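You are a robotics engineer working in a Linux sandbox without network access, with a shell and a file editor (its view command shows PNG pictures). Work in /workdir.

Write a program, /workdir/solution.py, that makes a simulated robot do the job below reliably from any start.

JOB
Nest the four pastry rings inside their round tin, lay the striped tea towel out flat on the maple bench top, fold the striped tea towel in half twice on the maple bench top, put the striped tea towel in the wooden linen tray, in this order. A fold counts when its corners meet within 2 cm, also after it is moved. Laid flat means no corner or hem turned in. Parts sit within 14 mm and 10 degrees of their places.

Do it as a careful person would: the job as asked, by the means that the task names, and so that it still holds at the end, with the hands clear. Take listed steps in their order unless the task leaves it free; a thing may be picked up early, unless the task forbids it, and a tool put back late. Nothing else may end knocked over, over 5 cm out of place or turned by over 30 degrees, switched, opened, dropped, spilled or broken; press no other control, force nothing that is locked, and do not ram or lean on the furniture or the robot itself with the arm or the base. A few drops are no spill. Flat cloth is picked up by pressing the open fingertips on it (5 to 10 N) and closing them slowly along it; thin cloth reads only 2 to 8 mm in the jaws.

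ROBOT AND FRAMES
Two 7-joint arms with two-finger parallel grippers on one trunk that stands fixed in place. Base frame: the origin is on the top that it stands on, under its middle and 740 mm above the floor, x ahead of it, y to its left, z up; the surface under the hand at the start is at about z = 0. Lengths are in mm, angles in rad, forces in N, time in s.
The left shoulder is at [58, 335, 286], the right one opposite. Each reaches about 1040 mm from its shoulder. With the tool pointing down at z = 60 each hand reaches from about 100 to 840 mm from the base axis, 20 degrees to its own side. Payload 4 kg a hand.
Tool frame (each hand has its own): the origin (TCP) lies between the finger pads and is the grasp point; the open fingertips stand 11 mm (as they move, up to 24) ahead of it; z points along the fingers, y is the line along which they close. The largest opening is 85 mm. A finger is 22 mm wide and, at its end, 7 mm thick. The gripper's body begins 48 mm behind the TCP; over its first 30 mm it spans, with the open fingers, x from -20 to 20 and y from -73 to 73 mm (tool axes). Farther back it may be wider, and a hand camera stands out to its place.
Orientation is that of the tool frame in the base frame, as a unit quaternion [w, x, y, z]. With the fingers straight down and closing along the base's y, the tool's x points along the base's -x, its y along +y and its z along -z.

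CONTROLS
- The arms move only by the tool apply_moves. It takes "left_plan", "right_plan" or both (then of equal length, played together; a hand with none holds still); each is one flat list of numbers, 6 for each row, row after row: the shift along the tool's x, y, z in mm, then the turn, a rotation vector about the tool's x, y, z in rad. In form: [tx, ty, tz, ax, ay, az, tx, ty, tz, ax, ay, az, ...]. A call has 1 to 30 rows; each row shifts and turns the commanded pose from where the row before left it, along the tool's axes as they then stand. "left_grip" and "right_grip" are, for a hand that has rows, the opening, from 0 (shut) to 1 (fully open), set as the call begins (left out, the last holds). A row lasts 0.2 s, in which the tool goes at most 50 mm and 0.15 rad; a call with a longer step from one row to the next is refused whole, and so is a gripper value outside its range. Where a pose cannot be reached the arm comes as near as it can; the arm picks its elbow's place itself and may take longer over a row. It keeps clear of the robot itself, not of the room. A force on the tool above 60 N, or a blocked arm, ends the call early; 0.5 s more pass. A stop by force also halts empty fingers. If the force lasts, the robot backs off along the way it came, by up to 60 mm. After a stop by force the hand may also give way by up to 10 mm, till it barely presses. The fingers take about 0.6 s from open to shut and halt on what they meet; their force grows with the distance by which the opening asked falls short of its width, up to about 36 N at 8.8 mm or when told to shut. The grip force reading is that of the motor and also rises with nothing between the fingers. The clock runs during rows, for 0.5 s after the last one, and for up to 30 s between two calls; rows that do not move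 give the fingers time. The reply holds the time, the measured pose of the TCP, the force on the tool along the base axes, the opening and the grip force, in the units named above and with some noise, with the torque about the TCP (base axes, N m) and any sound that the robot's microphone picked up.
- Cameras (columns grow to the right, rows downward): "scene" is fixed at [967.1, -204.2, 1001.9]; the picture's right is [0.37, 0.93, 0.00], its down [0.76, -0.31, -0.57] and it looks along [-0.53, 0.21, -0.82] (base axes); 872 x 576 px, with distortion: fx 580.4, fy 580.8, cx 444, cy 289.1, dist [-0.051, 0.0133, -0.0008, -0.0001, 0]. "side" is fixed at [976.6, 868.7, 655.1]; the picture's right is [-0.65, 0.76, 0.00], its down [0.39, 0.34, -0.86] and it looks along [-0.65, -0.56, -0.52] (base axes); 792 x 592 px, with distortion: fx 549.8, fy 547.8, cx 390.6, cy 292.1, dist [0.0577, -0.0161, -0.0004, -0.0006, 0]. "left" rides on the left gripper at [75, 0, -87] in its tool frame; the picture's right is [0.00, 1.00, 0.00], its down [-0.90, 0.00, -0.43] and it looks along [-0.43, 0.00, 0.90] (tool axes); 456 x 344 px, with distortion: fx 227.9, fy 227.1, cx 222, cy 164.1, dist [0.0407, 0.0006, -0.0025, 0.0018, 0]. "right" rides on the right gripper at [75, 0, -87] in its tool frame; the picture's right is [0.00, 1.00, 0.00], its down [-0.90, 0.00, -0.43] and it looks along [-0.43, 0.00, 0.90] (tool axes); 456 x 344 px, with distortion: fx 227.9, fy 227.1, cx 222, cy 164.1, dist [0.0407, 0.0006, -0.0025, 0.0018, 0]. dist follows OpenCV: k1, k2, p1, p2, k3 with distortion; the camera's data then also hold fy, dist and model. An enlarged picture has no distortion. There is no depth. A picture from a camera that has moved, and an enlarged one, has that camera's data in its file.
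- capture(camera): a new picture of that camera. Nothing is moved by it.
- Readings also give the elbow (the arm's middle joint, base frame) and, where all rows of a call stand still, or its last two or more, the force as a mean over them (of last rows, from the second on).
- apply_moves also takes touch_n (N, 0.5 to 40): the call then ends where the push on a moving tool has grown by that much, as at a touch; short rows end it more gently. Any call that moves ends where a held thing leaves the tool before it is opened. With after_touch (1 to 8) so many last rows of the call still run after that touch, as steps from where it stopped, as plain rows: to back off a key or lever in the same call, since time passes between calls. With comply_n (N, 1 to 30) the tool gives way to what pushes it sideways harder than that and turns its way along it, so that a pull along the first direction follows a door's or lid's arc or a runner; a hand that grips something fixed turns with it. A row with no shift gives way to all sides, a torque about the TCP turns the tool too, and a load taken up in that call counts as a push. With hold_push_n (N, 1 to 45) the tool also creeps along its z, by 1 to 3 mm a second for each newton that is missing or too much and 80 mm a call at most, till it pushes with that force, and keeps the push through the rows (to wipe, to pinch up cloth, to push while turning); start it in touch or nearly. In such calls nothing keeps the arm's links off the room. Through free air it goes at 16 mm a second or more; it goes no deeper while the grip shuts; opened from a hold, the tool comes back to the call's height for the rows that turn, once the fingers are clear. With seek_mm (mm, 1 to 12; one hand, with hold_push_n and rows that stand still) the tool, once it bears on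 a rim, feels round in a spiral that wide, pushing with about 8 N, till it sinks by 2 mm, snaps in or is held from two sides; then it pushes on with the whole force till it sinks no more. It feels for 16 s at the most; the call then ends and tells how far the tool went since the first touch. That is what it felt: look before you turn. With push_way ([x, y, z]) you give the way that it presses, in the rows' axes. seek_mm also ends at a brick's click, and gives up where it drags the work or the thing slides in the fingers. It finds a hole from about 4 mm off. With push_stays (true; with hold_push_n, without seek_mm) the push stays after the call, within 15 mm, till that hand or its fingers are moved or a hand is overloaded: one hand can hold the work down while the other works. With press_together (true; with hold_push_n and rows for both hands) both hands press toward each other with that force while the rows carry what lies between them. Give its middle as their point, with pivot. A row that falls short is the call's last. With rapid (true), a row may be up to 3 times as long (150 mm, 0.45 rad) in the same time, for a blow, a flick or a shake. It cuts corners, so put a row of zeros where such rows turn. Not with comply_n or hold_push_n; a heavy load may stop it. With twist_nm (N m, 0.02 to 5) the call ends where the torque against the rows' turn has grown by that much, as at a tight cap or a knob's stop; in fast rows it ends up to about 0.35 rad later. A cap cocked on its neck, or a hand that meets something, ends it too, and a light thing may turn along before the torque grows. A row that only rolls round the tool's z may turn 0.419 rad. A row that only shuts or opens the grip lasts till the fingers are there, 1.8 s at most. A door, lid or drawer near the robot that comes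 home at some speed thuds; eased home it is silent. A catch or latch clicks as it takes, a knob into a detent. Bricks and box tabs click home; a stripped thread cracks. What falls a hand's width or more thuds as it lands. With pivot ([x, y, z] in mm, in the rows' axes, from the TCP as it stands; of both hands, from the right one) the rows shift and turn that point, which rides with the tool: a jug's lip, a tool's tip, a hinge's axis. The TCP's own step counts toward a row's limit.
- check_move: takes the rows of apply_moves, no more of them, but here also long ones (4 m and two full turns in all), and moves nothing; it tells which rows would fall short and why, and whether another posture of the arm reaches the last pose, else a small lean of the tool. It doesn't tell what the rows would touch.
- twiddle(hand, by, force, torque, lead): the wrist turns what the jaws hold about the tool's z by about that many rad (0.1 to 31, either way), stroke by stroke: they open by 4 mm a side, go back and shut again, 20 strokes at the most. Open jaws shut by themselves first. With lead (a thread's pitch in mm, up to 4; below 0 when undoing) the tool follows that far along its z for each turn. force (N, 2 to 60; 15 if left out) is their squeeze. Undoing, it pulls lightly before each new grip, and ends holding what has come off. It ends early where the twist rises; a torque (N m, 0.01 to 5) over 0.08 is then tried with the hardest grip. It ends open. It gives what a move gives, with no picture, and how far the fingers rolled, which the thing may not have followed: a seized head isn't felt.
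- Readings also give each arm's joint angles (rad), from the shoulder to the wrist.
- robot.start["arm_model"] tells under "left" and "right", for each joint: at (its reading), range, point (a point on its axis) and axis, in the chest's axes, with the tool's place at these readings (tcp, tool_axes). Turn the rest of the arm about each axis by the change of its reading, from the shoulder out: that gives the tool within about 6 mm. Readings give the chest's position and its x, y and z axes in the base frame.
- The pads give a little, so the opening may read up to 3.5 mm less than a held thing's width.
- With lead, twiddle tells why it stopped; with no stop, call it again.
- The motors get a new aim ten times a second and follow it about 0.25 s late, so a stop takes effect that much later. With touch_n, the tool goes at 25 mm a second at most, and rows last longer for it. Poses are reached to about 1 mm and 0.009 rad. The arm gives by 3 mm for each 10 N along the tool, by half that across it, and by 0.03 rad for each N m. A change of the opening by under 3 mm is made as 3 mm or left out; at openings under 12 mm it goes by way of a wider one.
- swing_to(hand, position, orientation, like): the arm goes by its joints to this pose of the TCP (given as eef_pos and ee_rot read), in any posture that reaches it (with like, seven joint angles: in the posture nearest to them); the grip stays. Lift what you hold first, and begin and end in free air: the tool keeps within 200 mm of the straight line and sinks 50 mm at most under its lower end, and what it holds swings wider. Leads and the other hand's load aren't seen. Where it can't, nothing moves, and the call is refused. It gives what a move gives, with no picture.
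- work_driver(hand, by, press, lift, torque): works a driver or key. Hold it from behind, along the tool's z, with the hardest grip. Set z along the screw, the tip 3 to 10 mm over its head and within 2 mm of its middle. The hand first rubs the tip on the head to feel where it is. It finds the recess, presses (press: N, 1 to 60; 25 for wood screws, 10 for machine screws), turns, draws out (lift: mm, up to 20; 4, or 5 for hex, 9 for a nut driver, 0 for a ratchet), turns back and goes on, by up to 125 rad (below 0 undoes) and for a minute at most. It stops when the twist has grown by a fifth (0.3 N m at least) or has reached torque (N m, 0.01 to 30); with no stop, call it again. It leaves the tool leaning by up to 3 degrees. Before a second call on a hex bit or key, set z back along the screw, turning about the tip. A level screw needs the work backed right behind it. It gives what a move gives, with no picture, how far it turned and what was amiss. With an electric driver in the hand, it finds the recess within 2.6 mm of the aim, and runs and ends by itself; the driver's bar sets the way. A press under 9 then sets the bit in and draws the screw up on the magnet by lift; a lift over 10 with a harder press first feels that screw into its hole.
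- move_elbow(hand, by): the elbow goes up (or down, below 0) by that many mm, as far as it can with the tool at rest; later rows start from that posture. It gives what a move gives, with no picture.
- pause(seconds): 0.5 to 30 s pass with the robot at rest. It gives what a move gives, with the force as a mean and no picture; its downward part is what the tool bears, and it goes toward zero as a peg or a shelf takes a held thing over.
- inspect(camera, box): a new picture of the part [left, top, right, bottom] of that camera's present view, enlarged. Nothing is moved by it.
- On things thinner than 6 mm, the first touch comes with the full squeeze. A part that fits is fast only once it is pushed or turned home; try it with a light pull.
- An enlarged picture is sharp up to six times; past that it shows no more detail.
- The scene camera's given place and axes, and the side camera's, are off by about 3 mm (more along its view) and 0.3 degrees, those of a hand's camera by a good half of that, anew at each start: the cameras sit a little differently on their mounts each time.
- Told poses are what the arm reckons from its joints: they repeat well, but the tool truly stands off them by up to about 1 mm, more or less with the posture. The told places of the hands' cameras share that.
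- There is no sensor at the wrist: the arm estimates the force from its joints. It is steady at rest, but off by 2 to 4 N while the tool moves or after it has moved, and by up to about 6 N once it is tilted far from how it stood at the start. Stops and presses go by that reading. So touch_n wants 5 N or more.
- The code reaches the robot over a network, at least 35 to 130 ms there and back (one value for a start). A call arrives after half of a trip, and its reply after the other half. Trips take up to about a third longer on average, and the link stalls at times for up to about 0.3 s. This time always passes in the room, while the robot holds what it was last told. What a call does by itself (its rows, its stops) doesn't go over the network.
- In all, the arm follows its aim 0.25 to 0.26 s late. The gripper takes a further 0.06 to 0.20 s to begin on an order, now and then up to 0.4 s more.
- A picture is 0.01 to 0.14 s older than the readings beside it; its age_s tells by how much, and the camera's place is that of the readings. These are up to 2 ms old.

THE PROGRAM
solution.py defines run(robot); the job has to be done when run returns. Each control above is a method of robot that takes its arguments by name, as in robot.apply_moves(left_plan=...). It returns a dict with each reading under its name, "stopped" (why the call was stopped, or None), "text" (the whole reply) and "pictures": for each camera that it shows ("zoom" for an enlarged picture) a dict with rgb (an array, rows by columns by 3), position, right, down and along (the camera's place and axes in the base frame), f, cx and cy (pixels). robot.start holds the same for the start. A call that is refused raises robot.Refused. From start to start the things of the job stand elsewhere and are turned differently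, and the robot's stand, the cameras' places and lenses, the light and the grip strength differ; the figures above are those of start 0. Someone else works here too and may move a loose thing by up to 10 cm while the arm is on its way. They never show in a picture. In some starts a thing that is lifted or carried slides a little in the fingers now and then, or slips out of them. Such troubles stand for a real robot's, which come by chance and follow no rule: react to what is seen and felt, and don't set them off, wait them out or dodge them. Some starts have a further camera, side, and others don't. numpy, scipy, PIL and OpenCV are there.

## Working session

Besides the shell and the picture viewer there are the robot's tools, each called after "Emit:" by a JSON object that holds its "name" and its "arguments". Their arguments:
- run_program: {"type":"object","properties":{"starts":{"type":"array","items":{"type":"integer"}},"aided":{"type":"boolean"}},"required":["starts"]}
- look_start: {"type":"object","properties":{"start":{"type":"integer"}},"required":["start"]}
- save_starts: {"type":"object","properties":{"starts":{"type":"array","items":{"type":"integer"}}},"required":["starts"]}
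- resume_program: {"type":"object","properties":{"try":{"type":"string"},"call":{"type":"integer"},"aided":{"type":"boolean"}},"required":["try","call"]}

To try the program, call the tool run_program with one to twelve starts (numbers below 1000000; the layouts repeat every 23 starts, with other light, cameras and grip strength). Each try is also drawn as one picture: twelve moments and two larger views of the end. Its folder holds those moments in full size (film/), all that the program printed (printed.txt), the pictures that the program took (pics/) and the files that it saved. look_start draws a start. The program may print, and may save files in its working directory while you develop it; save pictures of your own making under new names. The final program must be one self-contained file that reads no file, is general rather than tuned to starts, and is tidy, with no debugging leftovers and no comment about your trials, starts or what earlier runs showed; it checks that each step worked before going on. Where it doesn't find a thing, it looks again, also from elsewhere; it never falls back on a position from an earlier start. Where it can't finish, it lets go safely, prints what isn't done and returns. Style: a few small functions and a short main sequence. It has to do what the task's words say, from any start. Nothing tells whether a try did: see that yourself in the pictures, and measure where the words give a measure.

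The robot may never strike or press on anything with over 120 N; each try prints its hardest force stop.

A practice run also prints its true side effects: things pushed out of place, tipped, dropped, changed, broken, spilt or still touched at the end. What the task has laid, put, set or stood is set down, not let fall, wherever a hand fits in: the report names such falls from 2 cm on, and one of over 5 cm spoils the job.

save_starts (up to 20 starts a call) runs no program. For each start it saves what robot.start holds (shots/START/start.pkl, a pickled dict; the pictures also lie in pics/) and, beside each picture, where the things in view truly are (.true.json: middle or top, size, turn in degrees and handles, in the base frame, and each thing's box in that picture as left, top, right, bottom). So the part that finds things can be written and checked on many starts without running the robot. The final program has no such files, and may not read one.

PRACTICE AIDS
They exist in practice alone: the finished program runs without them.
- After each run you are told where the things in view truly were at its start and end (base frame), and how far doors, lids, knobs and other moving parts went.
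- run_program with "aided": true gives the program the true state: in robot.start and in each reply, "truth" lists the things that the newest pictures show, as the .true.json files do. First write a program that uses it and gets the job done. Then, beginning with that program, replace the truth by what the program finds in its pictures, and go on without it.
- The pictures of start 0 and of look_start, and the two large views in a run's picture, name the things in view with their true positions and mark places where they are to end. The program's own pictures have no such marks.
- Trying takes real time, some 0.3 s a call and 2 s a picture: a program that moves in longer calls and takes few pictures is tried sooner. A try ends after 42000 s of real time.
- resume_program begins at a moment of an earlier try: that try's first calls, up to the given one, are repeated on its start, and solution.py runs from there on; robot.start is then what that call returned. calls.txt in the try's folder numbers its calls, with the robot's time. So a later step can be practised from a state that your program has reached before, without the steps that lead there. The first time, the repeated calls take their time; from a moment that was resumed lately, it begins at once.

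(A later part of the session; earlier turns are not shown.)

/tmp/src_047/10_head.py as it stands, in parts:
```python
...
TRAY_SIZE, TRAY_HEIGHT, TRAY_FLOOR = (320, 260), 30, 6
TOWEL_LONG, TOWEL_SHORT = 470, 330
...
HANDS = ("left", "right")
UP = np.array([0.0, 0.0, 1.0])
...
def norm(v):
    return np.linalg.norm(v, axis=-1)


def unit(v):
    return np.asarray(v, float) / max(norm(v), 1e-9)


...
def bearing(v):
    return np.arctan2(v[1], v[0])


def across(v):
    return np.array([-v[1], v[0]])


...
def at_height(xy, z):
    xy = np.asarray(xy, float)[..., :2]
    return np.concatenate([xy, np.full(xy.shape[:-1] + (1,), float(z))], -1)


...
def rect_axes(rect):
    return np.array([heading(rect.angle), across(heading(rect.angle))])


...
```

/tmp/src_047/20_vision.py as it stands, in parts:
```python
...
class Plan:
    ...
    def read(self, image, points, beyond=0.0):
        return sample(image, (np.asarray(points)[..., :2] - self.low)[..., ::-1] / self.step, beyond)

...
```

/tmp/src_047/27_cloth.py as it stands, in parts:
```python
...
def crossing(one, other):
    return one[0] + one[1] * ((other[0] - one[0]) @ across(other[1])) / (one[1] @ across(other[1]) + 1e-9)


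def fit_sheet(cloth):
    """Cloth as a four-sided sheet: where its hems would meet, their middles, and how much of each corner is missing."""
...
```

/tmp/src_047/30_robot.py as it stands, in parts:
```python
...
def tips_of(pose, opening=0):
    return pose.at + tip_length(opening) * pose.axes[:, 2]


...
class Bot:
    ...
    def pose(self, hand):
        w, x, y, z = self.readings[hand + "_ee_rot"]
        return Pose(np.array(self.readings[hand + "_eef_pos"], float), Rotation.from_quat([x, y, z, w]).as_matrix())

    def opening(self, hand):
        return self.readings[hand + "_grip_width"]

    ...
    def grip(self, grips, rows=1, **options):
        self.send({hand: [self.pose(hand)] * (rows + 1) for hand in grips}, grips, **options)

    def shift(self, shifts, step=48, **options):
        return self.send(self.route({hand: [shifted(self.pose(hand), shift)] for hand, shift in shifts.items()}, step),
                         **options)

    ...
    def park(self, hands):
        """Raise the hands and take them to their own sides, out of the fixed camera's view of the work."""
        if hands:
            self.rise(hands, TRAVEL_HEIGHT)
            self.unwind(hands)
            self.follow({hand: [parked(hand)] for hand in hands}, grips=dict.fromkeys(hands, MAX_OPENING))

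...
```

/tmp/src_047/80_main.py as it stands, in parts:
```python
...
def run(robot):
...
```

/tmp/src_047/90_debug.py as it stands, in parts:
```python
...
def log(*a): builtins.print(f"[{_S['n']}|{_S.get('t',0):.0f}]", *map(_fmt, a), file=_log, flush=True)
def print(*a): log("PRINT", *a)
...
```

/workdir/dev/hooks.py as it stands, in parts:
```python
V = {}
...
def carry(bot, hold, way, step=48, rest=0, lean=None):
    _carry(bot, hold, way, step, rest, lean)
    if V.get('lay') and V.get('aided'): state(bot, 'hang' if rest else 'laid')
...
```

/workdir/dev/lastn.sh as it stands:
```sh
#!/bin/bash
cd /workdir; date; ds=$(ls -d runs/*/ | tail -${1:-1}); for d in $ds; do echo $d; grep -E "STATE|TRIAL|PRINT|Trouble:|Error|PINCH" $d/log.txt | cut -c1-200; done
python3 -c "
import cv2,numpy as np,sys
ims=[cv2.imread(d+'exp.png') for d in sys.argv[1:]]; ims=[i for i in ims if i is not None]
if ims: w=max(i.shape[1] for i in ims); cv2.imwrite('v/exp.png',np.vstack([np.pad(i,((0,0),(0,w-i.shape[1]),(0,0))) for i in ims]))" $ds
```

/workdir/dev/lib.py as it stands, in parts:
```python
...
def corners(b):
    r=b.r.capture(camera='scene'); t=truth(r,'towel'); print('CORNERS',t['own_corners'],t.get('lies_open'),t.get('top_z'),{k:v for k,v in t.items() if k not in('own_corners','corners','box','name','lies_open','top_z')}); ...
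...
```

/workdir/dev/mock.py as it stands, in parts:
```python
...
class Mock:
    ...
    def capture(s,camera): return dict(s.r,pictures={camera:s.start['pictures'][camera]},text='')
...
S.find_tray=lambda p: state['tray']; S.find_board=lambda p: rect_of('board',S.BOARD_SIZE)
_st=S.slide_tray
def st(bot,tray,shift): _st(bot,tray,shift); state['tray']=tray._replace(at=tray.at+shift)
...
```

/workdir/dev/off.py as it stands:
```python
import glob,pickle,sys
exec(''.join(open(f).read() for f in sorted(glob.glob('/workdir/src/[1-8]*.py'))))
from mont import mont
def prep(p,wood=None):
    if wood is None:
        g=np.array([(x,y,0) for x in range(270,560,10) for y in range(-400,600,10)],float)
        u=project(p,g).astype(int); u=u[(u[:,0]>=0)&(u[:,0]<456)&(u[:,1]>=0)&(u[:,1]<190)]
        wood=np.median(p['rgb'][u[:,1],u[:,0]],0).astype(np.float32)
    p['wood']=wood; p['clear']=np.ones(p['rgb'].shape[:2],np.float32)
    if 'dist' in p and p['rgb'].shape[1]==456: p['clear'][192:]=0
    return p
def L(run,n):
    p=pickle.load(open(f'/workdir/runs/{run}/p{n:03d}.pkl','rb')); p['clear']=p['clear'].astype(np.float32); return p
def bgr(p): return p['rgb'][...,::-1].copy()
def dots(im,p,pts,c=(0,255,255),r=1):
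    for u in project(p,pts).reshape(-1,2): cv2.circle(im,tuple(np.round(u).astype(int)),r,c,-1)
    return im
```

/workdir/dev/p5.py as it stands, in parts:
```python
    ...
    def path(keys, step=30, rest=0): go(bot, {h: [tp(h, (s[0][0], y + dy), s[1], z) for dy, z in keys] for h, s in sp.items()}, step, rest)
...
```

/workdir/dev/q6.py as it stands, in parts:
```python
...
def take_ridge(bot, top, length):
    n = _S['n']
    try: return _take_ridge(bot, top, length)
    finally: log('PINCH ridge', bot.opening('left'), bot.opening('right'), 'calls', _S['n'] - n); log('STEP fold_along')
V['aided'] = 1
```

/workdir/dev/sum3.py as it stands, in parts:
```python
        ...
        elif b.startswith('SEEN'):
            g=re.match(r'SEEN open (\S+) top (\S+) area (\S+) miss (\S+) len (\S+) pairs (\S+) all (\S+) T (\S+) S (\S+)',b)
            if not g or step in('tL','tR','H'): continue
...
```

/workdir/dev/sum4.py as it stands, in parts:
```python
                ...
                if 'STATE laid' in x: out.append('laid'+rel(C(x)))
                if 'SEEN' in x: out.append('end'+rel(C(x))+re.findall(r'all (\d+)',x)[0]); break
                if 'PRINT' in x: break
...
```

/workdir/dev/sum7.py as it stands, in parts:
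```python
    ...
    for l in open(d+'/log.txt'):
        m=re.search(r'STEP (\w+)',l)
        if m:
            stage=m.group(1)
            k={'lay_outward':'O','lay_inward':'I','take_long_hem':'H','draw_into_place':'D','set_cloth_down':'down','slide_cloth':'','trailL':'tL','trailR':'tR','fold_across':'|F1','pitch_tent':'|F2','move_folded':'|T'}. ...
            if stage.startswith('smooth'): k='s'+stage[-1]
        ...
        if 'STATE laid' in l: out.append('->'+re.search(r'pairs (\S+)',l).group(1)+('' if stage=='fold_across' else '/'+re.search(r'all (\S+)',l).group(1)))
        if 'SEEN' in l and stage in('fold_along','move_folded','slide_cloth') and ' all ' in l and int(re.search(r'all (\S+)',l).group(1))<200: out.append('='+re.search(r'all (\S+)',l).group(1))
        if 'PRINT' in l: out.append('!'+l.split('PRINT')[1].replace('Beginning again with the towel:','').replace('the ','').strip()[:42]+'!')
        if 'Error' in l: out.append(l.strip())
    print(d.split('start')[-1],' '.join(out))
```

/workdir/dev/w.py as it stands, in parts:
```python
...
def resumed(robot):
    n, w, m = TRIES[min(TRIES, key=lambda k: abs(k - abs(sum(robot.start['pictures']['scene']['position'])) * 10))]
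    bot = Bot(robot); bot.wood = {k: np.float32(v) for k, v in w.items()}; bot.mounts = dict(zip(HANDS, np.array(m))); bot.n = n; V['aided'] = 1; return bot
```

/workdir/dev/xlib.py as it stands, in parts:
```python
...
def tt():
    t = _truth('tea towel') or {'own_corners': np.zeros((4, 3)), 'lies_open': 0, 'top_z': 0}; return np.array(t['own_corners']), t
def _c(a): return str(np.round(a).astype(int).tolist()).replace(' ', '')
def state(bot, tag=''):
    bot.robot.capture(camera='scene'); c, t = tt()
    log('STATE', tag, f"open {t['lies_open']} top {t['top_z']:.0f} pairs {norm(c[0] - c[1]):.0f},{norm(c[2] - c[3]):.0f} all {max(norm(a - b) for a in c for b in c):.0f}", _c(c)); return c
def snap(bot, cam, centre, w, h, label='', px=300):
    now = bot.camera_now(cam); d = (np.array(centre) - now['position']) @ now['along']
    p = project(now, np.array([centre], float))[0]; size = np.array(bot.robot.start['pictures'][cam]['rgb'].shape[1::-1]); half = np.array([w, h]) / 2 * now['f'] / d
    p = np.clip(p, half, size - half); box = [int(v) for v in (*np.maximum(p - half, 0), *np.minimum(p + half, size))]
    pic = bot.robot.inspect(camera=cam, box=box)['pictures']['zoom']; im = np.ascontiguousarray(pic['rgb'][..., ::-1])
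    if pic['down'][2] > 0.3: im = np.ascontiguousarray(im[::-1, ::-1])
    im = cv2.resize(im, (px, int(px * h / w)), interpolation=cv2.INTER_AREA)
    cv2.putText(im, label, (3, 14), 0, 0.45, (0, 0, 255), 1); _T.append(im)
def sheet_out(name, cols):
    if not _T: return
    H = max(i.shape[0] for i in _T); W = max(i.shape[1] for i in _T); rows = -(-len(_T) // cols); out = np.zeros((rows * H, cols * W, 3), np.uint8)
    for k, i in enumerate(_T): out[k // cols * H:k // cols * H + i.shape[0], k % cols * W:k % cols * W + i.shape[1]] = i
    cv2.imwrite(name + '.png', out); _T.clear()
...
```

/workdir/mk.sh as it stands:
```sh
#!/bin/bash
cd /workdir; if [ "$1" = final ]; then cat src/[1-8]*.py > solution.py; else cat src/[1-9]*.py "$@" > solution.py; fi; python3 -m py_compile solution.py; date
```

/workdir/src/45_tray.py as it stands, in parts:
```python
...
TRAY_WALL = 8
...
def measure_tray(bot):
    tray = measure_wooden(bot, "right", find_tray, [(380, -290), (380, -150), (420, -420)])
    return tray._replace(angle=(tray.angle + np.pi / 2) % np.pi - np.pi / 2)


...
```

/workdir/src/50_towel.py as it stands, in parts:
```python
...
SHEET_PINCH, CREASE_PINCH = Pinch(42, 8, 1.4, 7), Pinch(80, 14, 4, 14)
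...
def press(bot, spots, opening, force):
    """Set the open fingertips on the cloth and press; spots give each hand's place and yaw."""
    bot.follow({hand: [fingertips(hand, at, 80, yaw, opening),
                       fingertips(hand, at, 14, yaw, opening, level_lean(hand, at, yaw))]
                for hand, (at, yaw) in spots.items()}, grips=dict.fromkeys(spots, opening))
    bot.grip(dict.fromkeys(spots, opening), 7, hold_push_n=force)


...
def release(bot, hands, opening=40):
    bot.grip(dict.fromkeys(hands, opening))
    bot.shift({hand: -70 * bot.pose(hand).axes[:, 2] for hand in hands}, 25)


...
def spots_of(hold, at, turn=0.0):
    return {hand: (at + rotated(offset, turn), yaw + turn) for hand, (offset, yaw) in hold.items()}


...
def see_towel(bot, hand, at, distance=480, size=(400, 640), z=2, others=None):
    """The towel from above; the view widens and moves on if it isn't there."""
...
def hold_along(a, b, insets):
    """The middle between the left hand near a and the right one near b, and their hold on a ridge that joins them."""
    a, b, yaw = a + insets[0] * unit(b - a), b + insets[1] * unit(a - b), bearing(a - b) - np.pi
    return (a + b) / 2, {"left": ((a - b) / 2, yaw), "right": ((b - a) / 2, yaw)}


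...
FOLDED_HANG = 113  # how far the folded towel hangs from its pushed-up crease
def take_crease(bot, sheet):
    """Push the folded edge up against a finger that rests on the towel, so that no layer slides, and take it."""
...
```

```bash
cd /workdir; python3 dev/sum7.py 049; python3 dev/sum8.py 049 | sed 's/\[np.*//'
```

```text
112 down tL403 H I D |F1 ->6,9 |F2 l3.2 R3.2 4.0 calls 6 [0,1,23,14] ->16,10/16 =16 |T l6.8 r5.6 =39 slide =39
113 down tL418 H I D |F1 ->8,7 |F2 l3.2 R3.2 4.8 calls 6 [0,5,53,38] ->11,10/48 =47 !corners of second fold do not meet! tL [286|412] SEEN ? AttributeError("'NoneType' object has no attribute 'outline'") [291|425] SEEN ? AttributeError("'NoneType' object has no attribute 'outline'") tR [315|472] SEEN ? AttributeError("'NoneType' object has no attribute 'outline'") [320|484] SEEN ? AttributeError("'NoneType' object has no attribute 'outline'") tL [344|537] SEEN ? AttributeError("'NoneType' object has no attribute 'outline'") [349|550] SEEN ? AttributeError("'NoneType' object has no attribute 'outline'") tR [373|596] SEEN ? AttributeError("'NoneType' object has no attribute 'outline'") [378|610] SEEN ? AttributeError("'NoneType' object has no attribute 'outline'") tL [404|663] SEEN ? AttributeError("'NoneType' object has no attribute 'outline'") tR [428|711] SEEN ? AttributeError("'NoneType' object has no attribute 'outline'") tL480 H I D down !Not done, because towel would not lie flat!
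114 !Trying again: blue ring does not go down i! !Trying again: stopped in row 3 (left hand)! down tL423 H I D |F1 ->5,9 |F2 l3.1 R3.1 6.3 calls 6 [0,1,51,39] ->10,12/49 =48 !corners of second fold do not meet! tL [310|436] SEEN ? AttributeError("'NoneType' object has no attribute 'outline'") [315|449] SEEN ? AttributeError("'NoneType' object has no attribute 'outline'") tR [341|502] SEEN ? AttributeError("'NoneType' object has no attribute 'outline'") [346|514] SEEN ? AttributeError("'NoneType' object has no attribute 'outline'") tL [370|557] SEEN ? AttributeError("'NoneType' object has no attribute 'outline'") [375|571] SEEN ? AttributeError("'NoneType' object has no attribute 'outline'") tR [401|619] SEEN ? AttributeError("'NoneType' object has no attribute 'outline'") tL [425|663] SEEN ? AttributeError("'NoneType' object has no attribute 'outline'") tR [449|708] SEEN ? AttributeError("'NoneType' object has no attribute 'outline'") tL [473|756] SEEN ? AttributeError("'NoneType' object has no attribute 'outline'") tR [497|800] SEEN ? AttributeError("'NoneType' object has no attribute 'outline'") down down !Not done, because towel stays tangled: lay!
115 down tL481 H I D |F1 ->10,7 |F2 l3.7 R3.7 4.4 calls 6 [0,4,23,11] ->9,10/11 =12 |T l6.9 r7.1 =20 slide =21
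116 down tL481 H I tL478 H I D |F1 ->18,7 |F2 l4.0 R4.0 4.0 calls 6 [21,14,0,1] ->14,16/25 =25 |T l9.6 r12.4 =41 slide =40
117 down tL427 H I D O D |F1 ->8,10 |F2 l2.6 R2.6 12.5 calls 6 [0,8,39,26] ->22,16/39 =40 !corners of second fold do not meet! tL [312|473] SEEN ? AttributeError("'NoneType' object has no attribute 'outline'") [317|486] SEEN ? AttributeError("'NoneType' object has no attribute 'outline'") tR [341|538] SEEN ? AttributeError("'NoneType' object has no attribute 'outline'") tL419 H I O [431|691] SEEN ? AttributeError("'NoneType' object has no attribute 'outline'") [433|692] SEEN ? AttributeError("'NoneType' object has no attribute 'outline'") [435|695] SEEN ? AttributeError("'NoneType' object has no attribute 'outline'") !towel is nowhere to be seen! [437|696] SEEN ? AttributeError("'NoneType' object has no attribute 'outline'") [439|698] SEEN ? AttributeError("'NoneType' object has no attribute 'outline'") [441|701] SEEN ? AttributeError("'NoneType' object has no attribute 'outline'") !towel is nowhere to be seen! [443|702] SEEN ? AttributeError("'NoneType' object has no attribute 'outline'") [445|704] SEEN ? AttributeError("'NoneType' object has no attribute 'outline'") [447|707] SEEN ? AttributeError("'NoneType' object has no attribute 'outline'") !towel is nowhere to be seen! [449|710] SEEN ? AttributeError("'NoneType' object has no attribute 'outline'") [451|711] SEEN ? AttributeError("'NoneType' object has no attribute 'outline'") [453|714] SEEN ? AttributeError("'NoneType' object has no attribute 'outline'") !towel is nowhere to be seen! [455|717] SEEN ? AttributeError("'NoneType' object has no attribute 'outline'") [457|718] SEEN ? AttributeError("'NoneType' object has no attribute 'outline'") [459|722] SEEN ? AttributeError("'NoneType' object has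 no attribute 'outline'") !towel is nowhere to be seen! [461|724] SEEN ? AttributeError("'NoneType' object has no attribute 'outline'") [463|726] SEEN ? AttributeError("'NoneType' object has no attribute 'outline'") [465|728] SEEN ? AttributeError("'NoneType' object has no attribute 'outline'") !towel is nowhere to be seen! [467|730] SEEN ? AttributeError("'NoneType' object has no attribute 'outline'") [469|732] SEEN ? AttributeError("'NoneType' object has no attribute 'outline'") [471|735] SEEN ? AttributeError("'NoneType' object has no attribute 'outline'") !towel is nowhere to be seen! [473|737] SEEN ? AttributeError("'NoneType' object has no attribute 'outline'") [475|739] SEEN ? AttributeError("'NoneType' object has no attribute 'outline'") [477|741] SEEN ? AttributeError("'NoneType' object has no attribute 'outline'") !towel is nowhere to be seen! [479|743] SEEN ? AttributeError("'NoneType' object has no attribute 'outline'") [481|745] SEEN ? AttributeError("'NoneType' object has no attribute 'outline'") [483|748] SEEN ? AttributeError("'NoneType' object has no attribute 'outline'") !towel is nowhere to be seen! [485|750] SEEN ? AttributeError("'NoneType' object has no attribute 'outline'") [487|752] SEEN ? AttributeError("'NoneType' object has no attribute 'outline'") [489|754] SEEN ? AttributeError("'NoneType' object has no attribute 'outline'") !towel is nowhere to be seen! [491|756] SEEN ? AttributeError("'NoneType' object has no attribute 'outline'") [493|758] SEEN ? AttributeError("'NoneType' object has no attribute 'outline'") [495|761] SEEN ? AttributeError("'NoneType' object has no attribute 'outline'") down !Not done, because towel is nowhere to be s!
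118 down tL419 H I D O D s0 |F1 ->3,6 |F2 l3.5 R3.5 5.5 calls 6 [0,13,3,0] ->5,10/16 =15 |T l6.1 r7.5 =17 slide !hands would come too near each other! down tL [358|555] SEEN ? AttributeError("'NoneType' object has no attribute 'outline'") [363|566] SEEN ? AttributeError("'NoneType' object has no attribute 'outline'") [368|579] SEEN ? AttributeError("'NoneType' object has no attribute 'outline'") down !towel hangs in a bundle! tL [397|646] SEEN ? AttributeError("'NoneType' object has no attribute 'outline'") [402|658] SEEN ? AttributeError("'NoneType' object has no attribute 'outline'") down !towel hangs in a bundle! tL [431|723] SEEN ? AttributeError("'NoneType' object has no attribute 'outline'") [436|735] SEEN ? AttributeError("'NoneType' object has no attribute 'outline'") tR [460|786] SEEN ? AttributeError("'NoneType' object has no attribute 'outline'") H I O down !Not done, because towel would not lie flat!
119 down tL387 H I D |F1 ->7,8 |F2 l2.3 R2.3 6.5 calls 6 [0,6,24,6] ->17,26/26 =26 !corners of second fold do not meet! tL [268|396] SEEN ? AttributeError("'NoneType' object has no attribute 'outline'") [273|409] SEEN ? AttributeError("'NoneType' object has no attribute 'outline'") tR [297|455] SEEN ? AttributeError("'NoneType' object has no attribute 'outline'") tL427 H I O D I D s2 O D s0 down !Not done, because towel would not lie flat!
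120 down tL420 H I D |F1 ->5,6 |F2 l3.2 R3.2 4.1 calls 6 [0,0,22,13] ->14,4/14 =14 |T l6.5 r10.9 =16 slide =17
121 !Trying again: fingers did not get hold! down tL401 H I D O D |F1 ->5,8 |F2 l3.2 R3.2 4.0 calls 6 [0,1,21,14] ->10,6/11 =11 |T l6.5 r6.8 =25 slide =25
122 !Trying again: fingers did not get hold! down tL470 H I tL484 H I D |F1 ->7,9 |F2 l3.6 R3.6 4.0 calls 6 [4,2,0,17] ->13,10/18 =18 |T l6.4 r10.8 =19 slide !hands would come too near each other! down tL [421|644] SEEN ? AttributeError("'NoneType' object has no attribute 'outline'") [426|656] SEEN ? AttributeError("'NoneType' object has no attribute 'outline'") [431|669] SEEN ? AttributeError("'NoneType' object has no attribute 'outline'") down !towel hangs in a bundle! tL482 H I D O down !Not done, because towel would not lie flat!
123 down tL419 H I D |F1 ->7,7 |F2 l2.8 R2.4 8.0 calls 6 [0,26,42,36] ->38,9/43 =44 !corners of second fold do not meet! tL [269|369] SEEN ? AttributeError("'NoneType' object has no attribute 'outline'") tR [293|415] SEEN ? AttributeError("'NoneType' object has no attribute 'outline'") tL406 H I D O D s1 I tL352 tR342 tL373 H I O down !Not done, because towel would not lie flat!
112 F1 far v,u,z -2 6 0 | near 1 8 4 
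    fold_a v [-13,3,-3,-5] u [0,-3,3,9] z [0,1,2,8] 3D 16 2D 16
    move_f v [-9,8,-8,-26] u [1,-4,4,12] z [0,4,1,8] 3D 39 2D 39
    slide_ v [-10,8,-8,-25] u [2,-4,4,12] z [0,4,1,8] 3D 39 2D 39
113 F1 far v,u,z -4 3 6 | near -2 6 4 
    fold_a v [7,17,-17,-21] u [-7,-10,10,17] z [0,5,0,5] 3D 47 2D 47
114 F1 far v,u,z -2 5 1 | near -0 9 3 
    fold_a v [8,18,-18,-22] u [-10,-9,9,19] z [0,3,0,6] 3D 48 2D 48
115 F1 far v,u,z 0 3 10 | near -6 3 0 
    fold_a v [-9,-1,1,-10] u [1,1,-1,2] z [0,2,2,3] 3D 12 2D 12
    move_f v [-2,0,0,-19] u [2,2,-2,3] z [0,2,3,4] 3D 20 2D 20
    slide_ v [-2,0,0,-20] u [2,2,-2,4] z [0,2,3,3] 3D 21 2D 21
116 F1 far v,u,z -2 4 5 | near 5 17 4 
    fold_a v [-14,3,-3,-6] u [-8,-2,2,11] z [0,0,3,14] 3D 25 2D 21
    move_f v [12,7,-7,-23] u [0,-1,1,9] z [0,2,7,14] 3D 41 2D 38
    slide_ v [13,8,-8,-23] u [0,-1,1,10] z [0,2,7,13] 3D 40 2D 38
117 F1 far v,u,z -5 4 4 | near 3 9 2 
    fold_a v [-10,9,-9,-21] u [3,-6,6,18] z [0,0,1,3] 3D 40 2D 40
118 F1 far v,u,z -3 6 1 | near -1 3 0 
    fold_a v [-11,-2,2,-3] u [6,2,-2,-2] z [0,0,3,6] 3D 15 2D 15
    move_f v [0,-2,2,-12] u [6,2,-2,0] z [0,2,9,10] 3D 17 2D 13
119 F1 far v,u,z -3 3 5 | near -0 7 4 
    fold_a v [-17,0,0,-18] u [1,2,-2,16] z [0,1,2,6] 3D 26 2D 25
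120 F1 far v,u,z -1 5 0 | near 2 6 0 
    fold_a v [-13,1,-1,-6] u [3,0,0,4] z [0,2,3,3] 3D 14 2D 14
    move_f v [-1,0,0,-15] u [1,0,0,3] z [0,1,2,3] 3D 16 2D 16
    slide_ v [-2,0,0,-16] u [1,0,0,4] z [0,1,2,3] 3D 17 2D 17
121 F1 far v,u,z -2 5 0 | near 6 6 0 
    fold_a v [-5,5,-5,-2] u [3,1,-1,2] z [0,1,3,3] 3D 11 2D 11
    move_f v [8,7,-7,-13] u [-2,-2,2,8] z [0,4,3,5] 3D 25 2D 25
    slide_ v [8,7,-7,-13] u [-3,-2,2,9] z [0,4,3,5] 3D 25 2D 25
122 F1 far v,u,z 3 6 1 | near -7 4 -4 
    fold_a v [-13,-1,1,-10] u [5,-1,1,1] z [0,0,9,7] 3D 18 2D 15
    move_f v [-5,0,0,-18] u [5,0,0,4] z [0,1,11,6] 3D 19 2D 19
123 F1 far v,u,z -6 2 0 | near 2 6 4 
    fold_a v [-19,16,-16,-23] u [4,-7,7,11] z [0,5,1,6] 3D 44 2D 44
```

```bash
cd /workdir; sed -i "s/if 'Error' in l: out/if 'Error' in l and 'SEEN ?' not in l: out/; s/^        if 'PRINT' in l: out/        if 'SEEN ?' in l: out.append('?')\n        if 'PRINT' in l: out/" dev/sum7.py; python3 - <<'E'
import re,subprocess
args=[]
for s in (112,116,121,115):
    L=open(f'runs/049_start{s}/log.txt').read().split('\n'); st=None; ns=[]
    for l in L:
        m=re.search(r'STEP (\w+)',l)
        if m and m.group(1) not in ('slide_tray',): st=m.group(1)
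        if 'SEEN open' in l and st in('fold_along','move_folded','slide_cloth') and int(re.search(r'all (\d+)',l).group(1))<100: ns.append(l[1:l.index('|')])
    args.append(f'049_start{s}:'+','.join(ns[:3]))
print(args); subprocess.run(['python3','dev/tm.py','a','6','300']+args)
E
```

```text
['049_start112:243,278,291', '049_start116:313,348,361', '049_start121:287,321,334', '049_start115:252,286,299']
```

View /workdir/v/a.png

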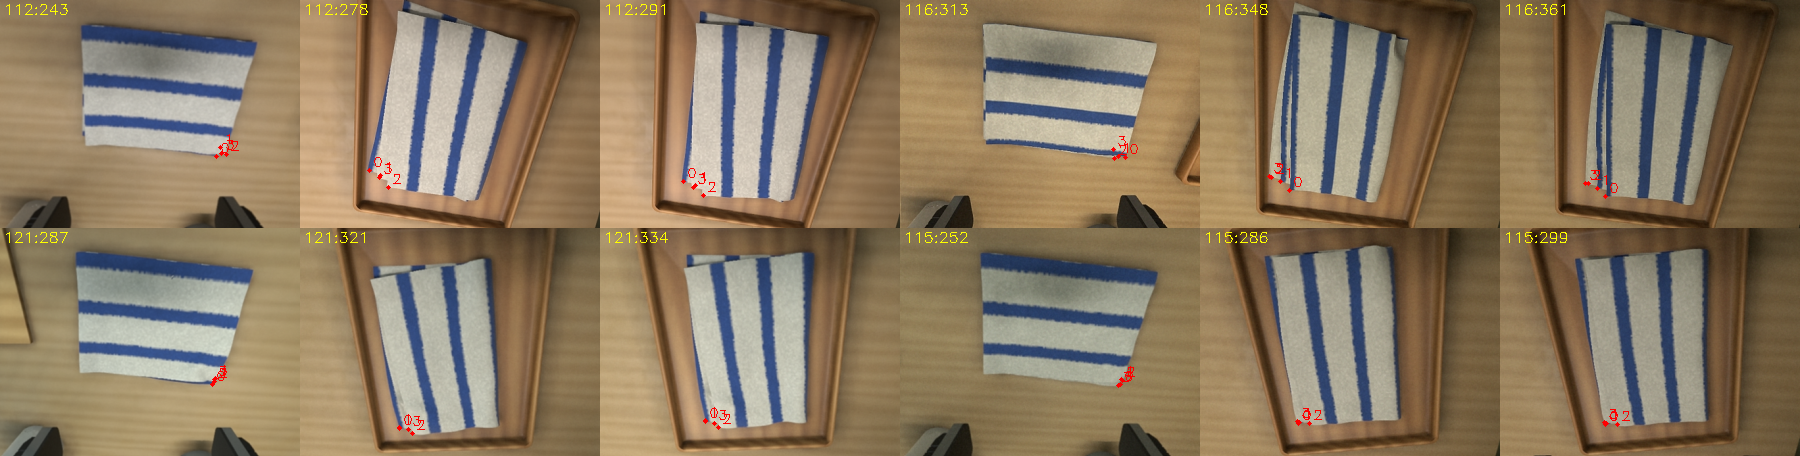

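```bash
cd /workdir; python3 - <<'E'
import re,subprocess,os
args=[]
for s in (113,114,117,119,123,112,120,121):
    L=open(f'runs/049_start{s}/log.txt').read().split('\n')
    i=next(k for k,l in enumerate(L) if 'STEP pitch_tent' in l); j=next(k for k,l in enumerate(L) if 'PINCH ridge' in l)
    n0,n1=(int(L[k][1:L[k].index('|')]) for k in (i,j))
    ns=[str(n) for n in range(n0+1,n1+1) if os.path.exists(f'runs/049_start{s}/p{n:03d}.pkl')]
    args.append(f'049_start{s}:'+','.join(ns[:2]))
    print(s,[re.search(r'r\[.*?\]',l).group(0) for l in L[i:j] if ' mv r' in l][:3], [l.split(' T ')[1] for l in L[:i] if 'SEEN open' in l][-1][:60])
subprocess.run(['python3','dev/tm.py','a','8','220']+args)
E
```

```text
113 ['r[394,-77,174]', 'r[395,-4,92]', 'r[382,38,46]'] [[565,-3,1],[561,-6,7],[229,-10,5],[227,-4,1]] S [[563,229],
114 ['r[394,-78,174]', 'r[394,-2,94]', 'r[376,44,44]'] [[560,-5,1],[558,-10,2],[225,-12,4],[225,-3,1]] S [[560,224]
117 ['r[393,-80,174]', 'r[396,-5,93]', 'r[388,43,38]'] [[562,-4,1],[557,-8,5],[226,-11,3],[229,-2,1]] S [[563,224],
119 ['r[395,-80,173]', 'r[394,-4,93]', 'r[391,43,43]'] [[563,-4,1],[560,-7,6],[229,-12,5],[229,-5,1]] S [[562,226],
123 ['r[396,-79,172]', 'r[395,-5,92]', 'r[394,38,40]'] [[564,-4,1],[558,-6,1],[228,-8,5],[230,-2,1]] S [[561,228],[
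112 ['r[392,-75,176]', 'r[393,-1,94]', 'r[383,39,52]'] [[560,-4,1],[558,-10,1],[224,-13,5],[225,-5,1]] S [[562,226]
120 ['r[393,-79,174]', 'r[393,-4,91]', 'r[387,36,48]'] [[560,-4,1],[559,-9,1],[223,-8,1],[225,-2,1]] S [[562,228],[
121 ['r[394,-78,173]', 'r[392,-3,93]', 'r[389,39,43]'] [[559,-4,1],[557,-9,1],[225,-5,1],[231,1,1]] S [[563,226],[2
```

View /workdir/v/a.png

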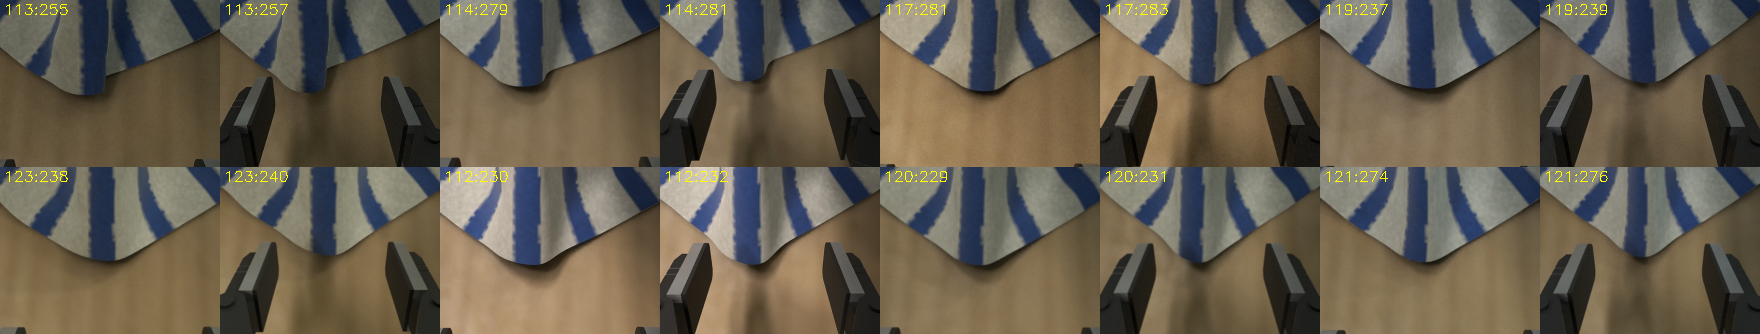

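```bash
cd /workdir; cat dev/wood2.py; grep -n "STEP move_folded\|STEP pitch_tent" runs/049_start1*/log.txt | sed 's/runs.049_start//; s/.log.txt:[0-9]*//' | tr '\n' ' '; cat > dev/u2.py <<'E'

def look2(bot, tag, p=None, w=320, h=270, cam='scene'):
    c = state(bot, tag); V.setdefault('c0', c)
    if p is not None: snap(bot, cam, np.array(p, float), w, h, tag, 380)
def mid_tips(bot): return (tips_of(bot.pose('left')) + tips_of(bot.pose('right'))) / 2
def rel(bot, tag, v, u, pic=True):
    bot.robot.capture(camera='scene'); c, t = tt(); q = c[V['order']]; o = q[:, :2] - q[1:3, :2].mean(0)
    log('STATE', tag, 'v', _c(o @ v), 'u', _c(o @ u), 'z', _c(q[:, 2]), 'all', f'{max(norm(a - b) for a in c for b in c):.0f}', 'at', _c(q[1:3].mean(0)), 'top', t['top_z'])
    if pic: snap(bot, 'scene', at_height(mid_tips(bot)[:2] + 35 * v, 15), 320, 270, tag, 380)
def t_step(bot):
    tray = measure_tray(bot); sheet = fit_sheet(see_towel(bot, "left", (290, 115), 350, (280, 360), 7))
    V['order'] = [3, 2, 1, 0] if bot.n in (116,) else [1, 0, 3, 2]
    inward = across(unit(sheet.corners[0] - sheet.corners[3])); rel(bot, 'before', inward, across(inward), False)
    at, hold, inward = take_crease(bot, sheet); rel(bot, f'pinched {bot.opening("left")} {bot.opening("right")}', inward, across(inward))
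    way = -rect_axes(tray)[1]; v, u = -way, across(-way)
    turn, rim = bearing(way) - bearing(-inward), tray.at - way * (TRAY_SIZE[1] - TRAY_WALL) / 2
    bend, start = crossing((at, inward), (rim, way)), rim - 55 * way
    carry(bot, hold, [((1 - t) ** 2 * at + 2 * t * (1 - t) * bend + t ** 2 * start, 20, turn * t) for t in np.linspace(0.2, 1, 5)], 20); rel(bot, 'turned', v, u)
    for part in RIM:
        carry(bot, hold, [(rim + ahead * way, z, turn) for ahead, z in part], 20); rel(bot, f'{part[-1]}', v, u)
    carry(bot, hold, [(tray.at + (FOLDED_HANG - 9 - TOWEL_SHORT / 4) * way, TRAY_FLOOR + 9, turn)], 20); rel(bot, 'laid', v, u)
    release(bot, hold, 24); rel(bot, 'released', v, u, False); bot.park(['left'])
    s = fit_sheet(see_towel(bot, "right", tray.at, 400, (340, 340), TRAY_FLOOR + 7)); rel(bot, 'END', v, u, False)
    snap(bot, 'right', at_height(tray.at, 10), 340, 287, 'end', 380)
RIM = [[(-25, 46), (25, 46)], [(60, 34)], [(85, 29)], [(110, 24)]]
def _run(robot):
    bot = resumed(robot)
    try: t_step(bot)
    finally: sheet_out('exp', 4)
E
python3 dev/wood2.py 049_; ./mk.sh dev/xlib.py dev/hooks.py dev/w.py dev/u2.py
```

```text
"""wood2.py run... -> dev/w.py with wood colours and mount errors of those tries, keyed by the scene camera"""
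import sys,pickle,glob,re
T={}
for pat in sys.argv[1:]:
  for d in glob.glob(f'/workdir/runs/{pat}*'):
    w={}
    for f in sorted(glob.glob(d+'/p*.pkl')):
        p=pickle.load(open(f,'rb')); w.setdefault(p['camera'],[round(float(v),1) for v in p['wood']])
        if p['camera']=='scene': key=int(abs(sum(p['position']))*10)
        if len(w)==3: break
    m=[eval(re.findall(r'\[[^\[]*\]$',l.strip())[0]) for l in open(d+'/log.txt') if '< mount_error' in l]
    T[key]=(int(d.split('start')[1]),w,m)
open('/workdir/dev/w.py','w').write(f"""TRIES = {T}
def resumed(robot):
    n, w, m = TRIES[min(TRIES, key=lambda k: abs(k - abs(sum(robot.start['pictures']['scene']['position'])) * 10))]
    bot = Bot(robot); bot.wood = {{k: np.float32(v) for k, v in w.items()}}; bot.mounts = dict(zip(HANDS, np.array(m))); bot.n = n; V['aided'] = 1; return bot
""")
print(sorted(T))
112:[217|295] STEP pitch_tent 112:[255|357] STEP move_folded 113:[242|326] STEP pitch_tent 114:[266|352] STEP pitch_tent 115:[226|306] STEP pitch_tent 115:[263|366] STEP move_folded 116:[287|424] STEP pitch_tent 116:[325|487] STEP move_folded 117:[268|384] STEP pitch_tent 118:[265|391] STEP pitch_tent 118:[302|454] STEP move_folded 119:[224|317] STEP pitch_tent 120:[216|308] STEP pitch_tent 120:[253|369] STEP move_folded 121:[261|380] STEP pitch_tent 121:[298|446] STEP move_folded 122:[329|482] STEP pitch_tent 122:[366|548] STEP move_folded 123:[225|295] STEP pitch_tent [16355, 17868, 19348, 20423, 20595, 21228, 24441, 24445, 25382, 30496, 31452, 36844]
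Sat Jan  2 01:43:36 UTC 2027
```

Emit:
{"name": "resume_program", "arguments": {"try": "049_start112", "call": 255, "aided": true}}

```text
start 112: the program ran to its end; ended at 404 s after 50 calls; force stops 0; side effects: linen tray was pushed out of place; picture: runs/050_start112/film.png
truly, at the start (base frame, mm): shallow round tin middle [520.0, 518.0, 17.0], turned 69.0 degrees; red pastry ring middle [478.0, 418.0, 24.0], turned -129.0 degrees; yellow pastry ring middle [352.0, 333.0, 14.0], turned 151.0 degrees; green pastry ring middle [400.0, 591.0, 24.0], turned 84.0 degrees; blue pastry ring middle [385.0, 483.0, 24.0], turned 178.0 degrees; striped tea towel middle [346.0, 102.0, 22.0], its own corners [[347.0, 133.0, 1.0], [231.0, 35.0, 1.0], [334.0, 22.0, 20.0], [497.0, 190.0, 1.0]], 21% lying open; maple bench top top [182.0, 130.0, 0.0], turned 90.0 degrees; wooden linen tray top [364.0, -298.0, 6.0], turned 81.0 degrees; long drying board middle [414.0, 508.0, 5.0], turned 92.0 degrees; wooden linen tray middle [364.0, -298.0, 15.0], turned 81.0 degrees
truly, at the end (base frame, mm): shallow round tin middle [520.0, 518.0, 17.0], turned 69.0 degrees; red pastry ring middle [520.0, 518.0, 27.0], turned -118.0 degrees; yellow pastry ring middle [520.0, 517.0, 27.0], turned 172.0 degrees; green pastry ring middle [521.0, 518.0, 27.0], turned 68.0 degrees; blue pastry ring middle [521.0, 517.0, 27.0], turned 175.0 degrees; striped tea towel middle [399.0, -196.0, 11.0], its own corners [[314.0, -86.0, 9.0], [307.0, -99.0, 7.0], [294.0, -103.0, 16.0], [308.0, -88.0, 9.0]], 26% lying open; maple bench top top [182.0, 130.0, 0.0], turned 90.0 degrees; wooden linen tray top [393.0, -206.0, 6.0], turned 80.0 degrees; wooden linen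 tray middle [393.0, -206.0, 15.0], turned 80.0 degrees; long drying board middle [414.0, 508.0, 5.0], turned 92.0 degrees
```

```bash
cd /workdir; dev/lastn.sh 1
```

```text
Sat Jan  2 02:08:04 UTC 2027
runs/050_start112/
[5|361] STATE before v [-13,3,-3,-5] u [0,-3,3,9] z [1,2,3,9] all 16 at [208,-10,2] top 18.00
[17|379] PINCH l6.4/36 r7.6/39 
[18|379] STATE pinched 6.4 7.6 v [-13,3,-3,-18] u [2,-4,4,13] z [1,3,2,11] all 29 at [199,-5,2] top 58.00
[21|384] STATE turned v [-13,4,-4,-19] u [2,-3,3,12] z [1,3,2,12] all 29 at [338,103,2] top 59.00
[24|386] STATE (25, 46) v [-15,3,-3,-16] u [1,-3,3,12] z [1,1,2,11] all 26 at [324,18,2] top 86.00
[27|388] STATE (60, 34) v [-14,2,-2,-8] u [0,-2,2,12] z [4,1,4,24] all 29 at [316,-25,2] top 73.00
[30|389] STATE (85, 29) v [-13,2,-2,-22] u [1,-2,2,14] z [35,38,37,43] all 29 at [316,-40,38] top 67.00
[33|390] STATE (110, 24) v [-3,1,-1,-11] u [0,-3,3,12] z [8,32,32,23] all 25 at [311,-67,32] top 64.00
[36|391] STATE laid v [-13,2,-2,-19] u [1,-3,3,13] z [7,9,9,16] all 27 at [308,-90,9] top 54.00
[40|394] STATE released v [-13,2,-2,-19] u [2,-3,3,14] z [7,9,9,16] all 27 at [311,-87,9] top 34.00
[46|404] STATE END v [-13,2,-2,-19] u [2,-3,3,14] z [7,9,9,16] all 27 at [311,-87,9] top 34.00
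```

View /workdir/v/exp.png

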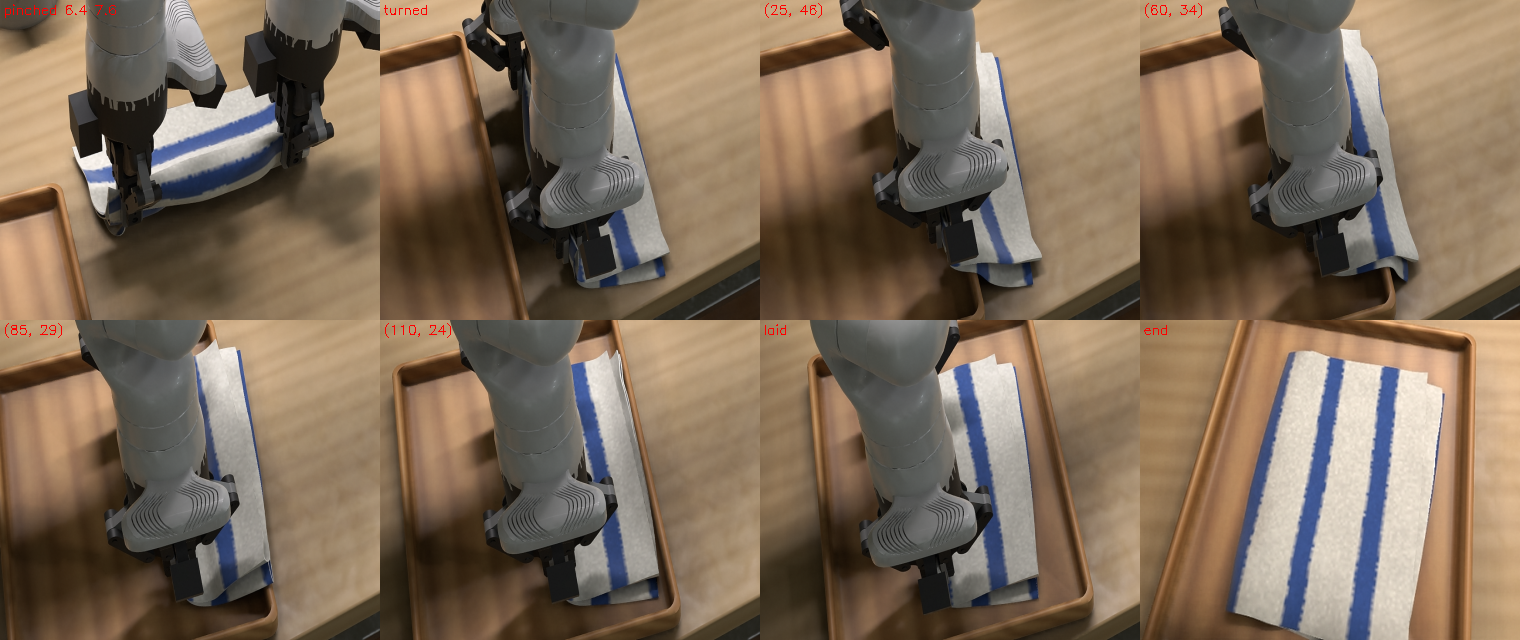

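```bash
cd /workdir; cat > dev/u3.py <<'E'

def mid_tips(bot): return (tips_of(bot.pose('left')) + tips_of(bot.pose('right'))) / 2
def rel(bot, tag, v, pic=None):
    u = across(v); bot.robot.capture(camera='scene'); c, t = tt(); q = c[V['order']]; V.setdefault('o', q[1:3, :2].mean(0)); o = q[:, :2] - V['o']; p = bot.pose('right'); w = bot.opening('right')
    log('STATE', tag, 'v', _c(o @ v), 'u', _c(o @ u), 'z', _c(q[:, 2]), 'all', f'{max(norm(a - b) for a in c for b in c):.0f}', 'top', t['top_z'], 'w', w, bot.readings['right_grasp_force'], 'still', f"{(tips_of(p, w)[:2] - V['o']) @ v + w / 2:.0f}", 'z', f'{tips_of(p, w)[2]:.1f}', 'F', _c(bot.readings['right_ft_force']))
    if pic: snap(bot, 'right', tips_of(p, w), 130, 100, tag, 300)
def t_step(bot):
    sheet = fit_sheet(see_towel(bot, "left", (290, 115), 350, (280, 360), 7))
    V['order'] = [3, 2, 1, 0] if bot.n in (116,) else [1, 0, 3, 2]
    at, hold = hold_along(sheet.corners[0], sheet.corners[3], (26, 26))
    inward = across(unit(sheet.corners[0] - sheet.corners[3])); rel(bot, 'before', inward)
    at = at + (CREASE_PINCH.opening / 2 - 8) * inward
    press(bot, spots_of(hold, at), 80, 14); rel(bot, 'pressed', inward, 1)
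    openings = np.linspace(80, 14, 8)
    for before, after in zip(openings, openings[1:]):
        bot.shift({hand: at_height(inward, 0) * (before - after) / 2 for hand in HANDS}, grips=dict.fromkeys(HANDS, after), hold_push_n=14); rel(bot, f'{after:.0f}', inward, 1)
    bot.shift(dict.fromkeys(HANDS, 5 * UP)); rel(bot, 'up5', inward)
    bot.grip(dict.fromkeys(HANDS, 0)); rel(bot, 'shut', inward, 1)
    bot.shift(dict.fromkeys(HANDS, 20 * UP)); rel(bot, 'up20', inward, 1)
def _run(robot):
    bot = resumed(robot)
    try: t_step(bot)
    finally: sheet_out('exp', 5)
E
./mk.sh dev/xlib.py dev/hooks.py dev/w.py dev/u3.py
```

```text
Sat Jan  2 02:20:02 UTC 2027
```

Emit:
{"name": "resume_program", "arguments": {"try": "049_start112", "call": 255, "aided": true}}

```text
start 112: the program ran to its end; ended at 384 s after 39 calls; force stops 0; side effects: linen tray was pushed out of place; striped towel is still touched; picture: runs/051_start112/film.png
truly, at the start (base frame, mm): shallow round tin middle [520.0, 518.0, 17.0], turned 69.0 degrees; red pastry ring middle [478.0, 418.0, 24.0], turned -129.0 degrees; yellow pastry ring middle [352.0, 333.0, 14.0], turned 151.0 degrees; green pastry ring middle [400.0, 591.0, 24.0], turned 84.0 degrees; blue pastry ring middle [385.0, 483.0, 24.0], turned 178.0 degrees; striped tea towel middle [346.0, 102.0, 22.0], its own corners [[347.0, 133.0, 1.0], [231.0, 35.0, 1.0], [334.0, 22.0, 20.0], [497.0, 190.0, 1.0]], 21% lying open; maple bench top top [182.0, 130.0, 0.0], turned 90.0 degrees; wooden linen tray top [364.0, -298.0, 6.0], turned 81.0 degrees; long drying board middle [414.0, 508.0, 5.0], turned 92.0 degrees; wooden linen tray middle [364.0, -298.0, 15.0], turned 81.0 degrees
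truly, at the end (base frame, mm): shallow round tin middle [520.0, 518.0, 17.0], turned 69.0 degrees; red pastry ring middle [520.0, 518.0, 27.0], turned -118.0 degrees; yellow pastry ring middle [520.0, 517.0, 27.0], turned 172.0 degrees; green pastry ring middle [521.0, 518.0, 27.0], turned 68.0 degrees; blue pastry ring middle [521.0, 517.0, 27.0], turned 175.0 degrees; striped tea towel middle [293.0, 92.0, 14.0], its own corners [[216.0, -14.0, 1.0], [235.0, -19.0, 1.0], [222.0, -24.0, 10.0], [221.0, -21.0, 1.0]], 18% lying open; maple bench top top [182.0, 130.0, 0.0], turned 90.0 degrees; wooden linen tray top [393.0, -206.0, 6.0], turned 80.0 degrees; wooden linen tray middle [393.0, -206.0, 15.0], turned 80.0 degrees; long drying board middle [414.0, 508.0, 5.0], turned 92.0 degrees
```

```bash
cd /workdir; dev/lastn.sh 1
```

```text
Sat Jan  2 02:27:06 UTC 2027
runs/051_start112/
[3|358] STATE before v [-13,3,-3,-5] u [0,-3,3,9] z [1,2,3,9] all 16 top 18.00 w 84.80 0.10 still -193 z 318.6 F [-2,0,0]
[6|365] STATE pressed v [-19,-3,-9,-13] u [1,-2,5,10] z [1,3,3,10] all 17 top 19.00 w 81.60 5.40 still -98 z 1.5 F [-4,0,12]
[9|367] STATE 71 v [-28,-12,-18,-22] u [1,-2,4,10] z [1,3,3,10] all 17 top 26.00 w 73.60 8.40 still -104 z 1.1 F [3,-1,13]
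[12|368] STATE 61 v [-34,-19,-25,-28] u [0,-3,3,9] z [1,3,3,10] all 16 top 33.00 w 63.60 9.50 still -108 z 0.3 F [8,-2,18]
[15|370] STATE 52 v [-37,-21,-27,-30] u [0,-4,3,9] z [1,3,3,9] all 16 top 38.00 w 54.00 9.20 still -109 z 0.3 F [10,-4,17]
[18|371] STATE 42 v [-38,-21,-28,-32] u [1,-3,4,9] z [1,3,3,9] all 17 top 41.00 w 44.80 8.70 still -110 z 0.1 F [10,-2,21]
[21|372] STATE 33 v [-36,-19,-26,-30] u [2,-2,4,11] z [1,3,3,9] all 18 top 38.00 w 35.60 6.90 still -107 z 0.0 F [9,-2,18]
[24|374] STATE 23 v [-33,-17,-24,-27] u [2,-2,5,10] z [1,3,3,10] all 17 top 40.00 w 26.40 13.10 still -104 z 0.6 F [3,0,19]
[27|376] STATE 14 v [-33,-16,-22,-26] u [3,-1,6,11] z [1,2,3,8] all 17 top 39.00 w 17.60 13.40 still -102 z 1.5 F [3,-2,18]
[30|377] STATE up5 v [-32,-15,-21,-24] u [3,0,6,12] z [1,2,2,8] all 18 top 39.00 w 16.80 9.80 still -102 z 2.3 F [2,1,9]
[32|383] STATE shut v [-29,-10,-17,-20] u [4,-1,6,12] z [1,1,1,7] all 19 top 43.00 w 6.80 36.70 still -106 z 3.7 F [-1,-1,14]
[35|384] STATE up20 v [-28,-9,-14,-16] u [6,3,9,12] z [1,1,1,10] all 20 top 56.00 w 6.80 35.40 still -104 z 16.9 F [0,2,1]
```

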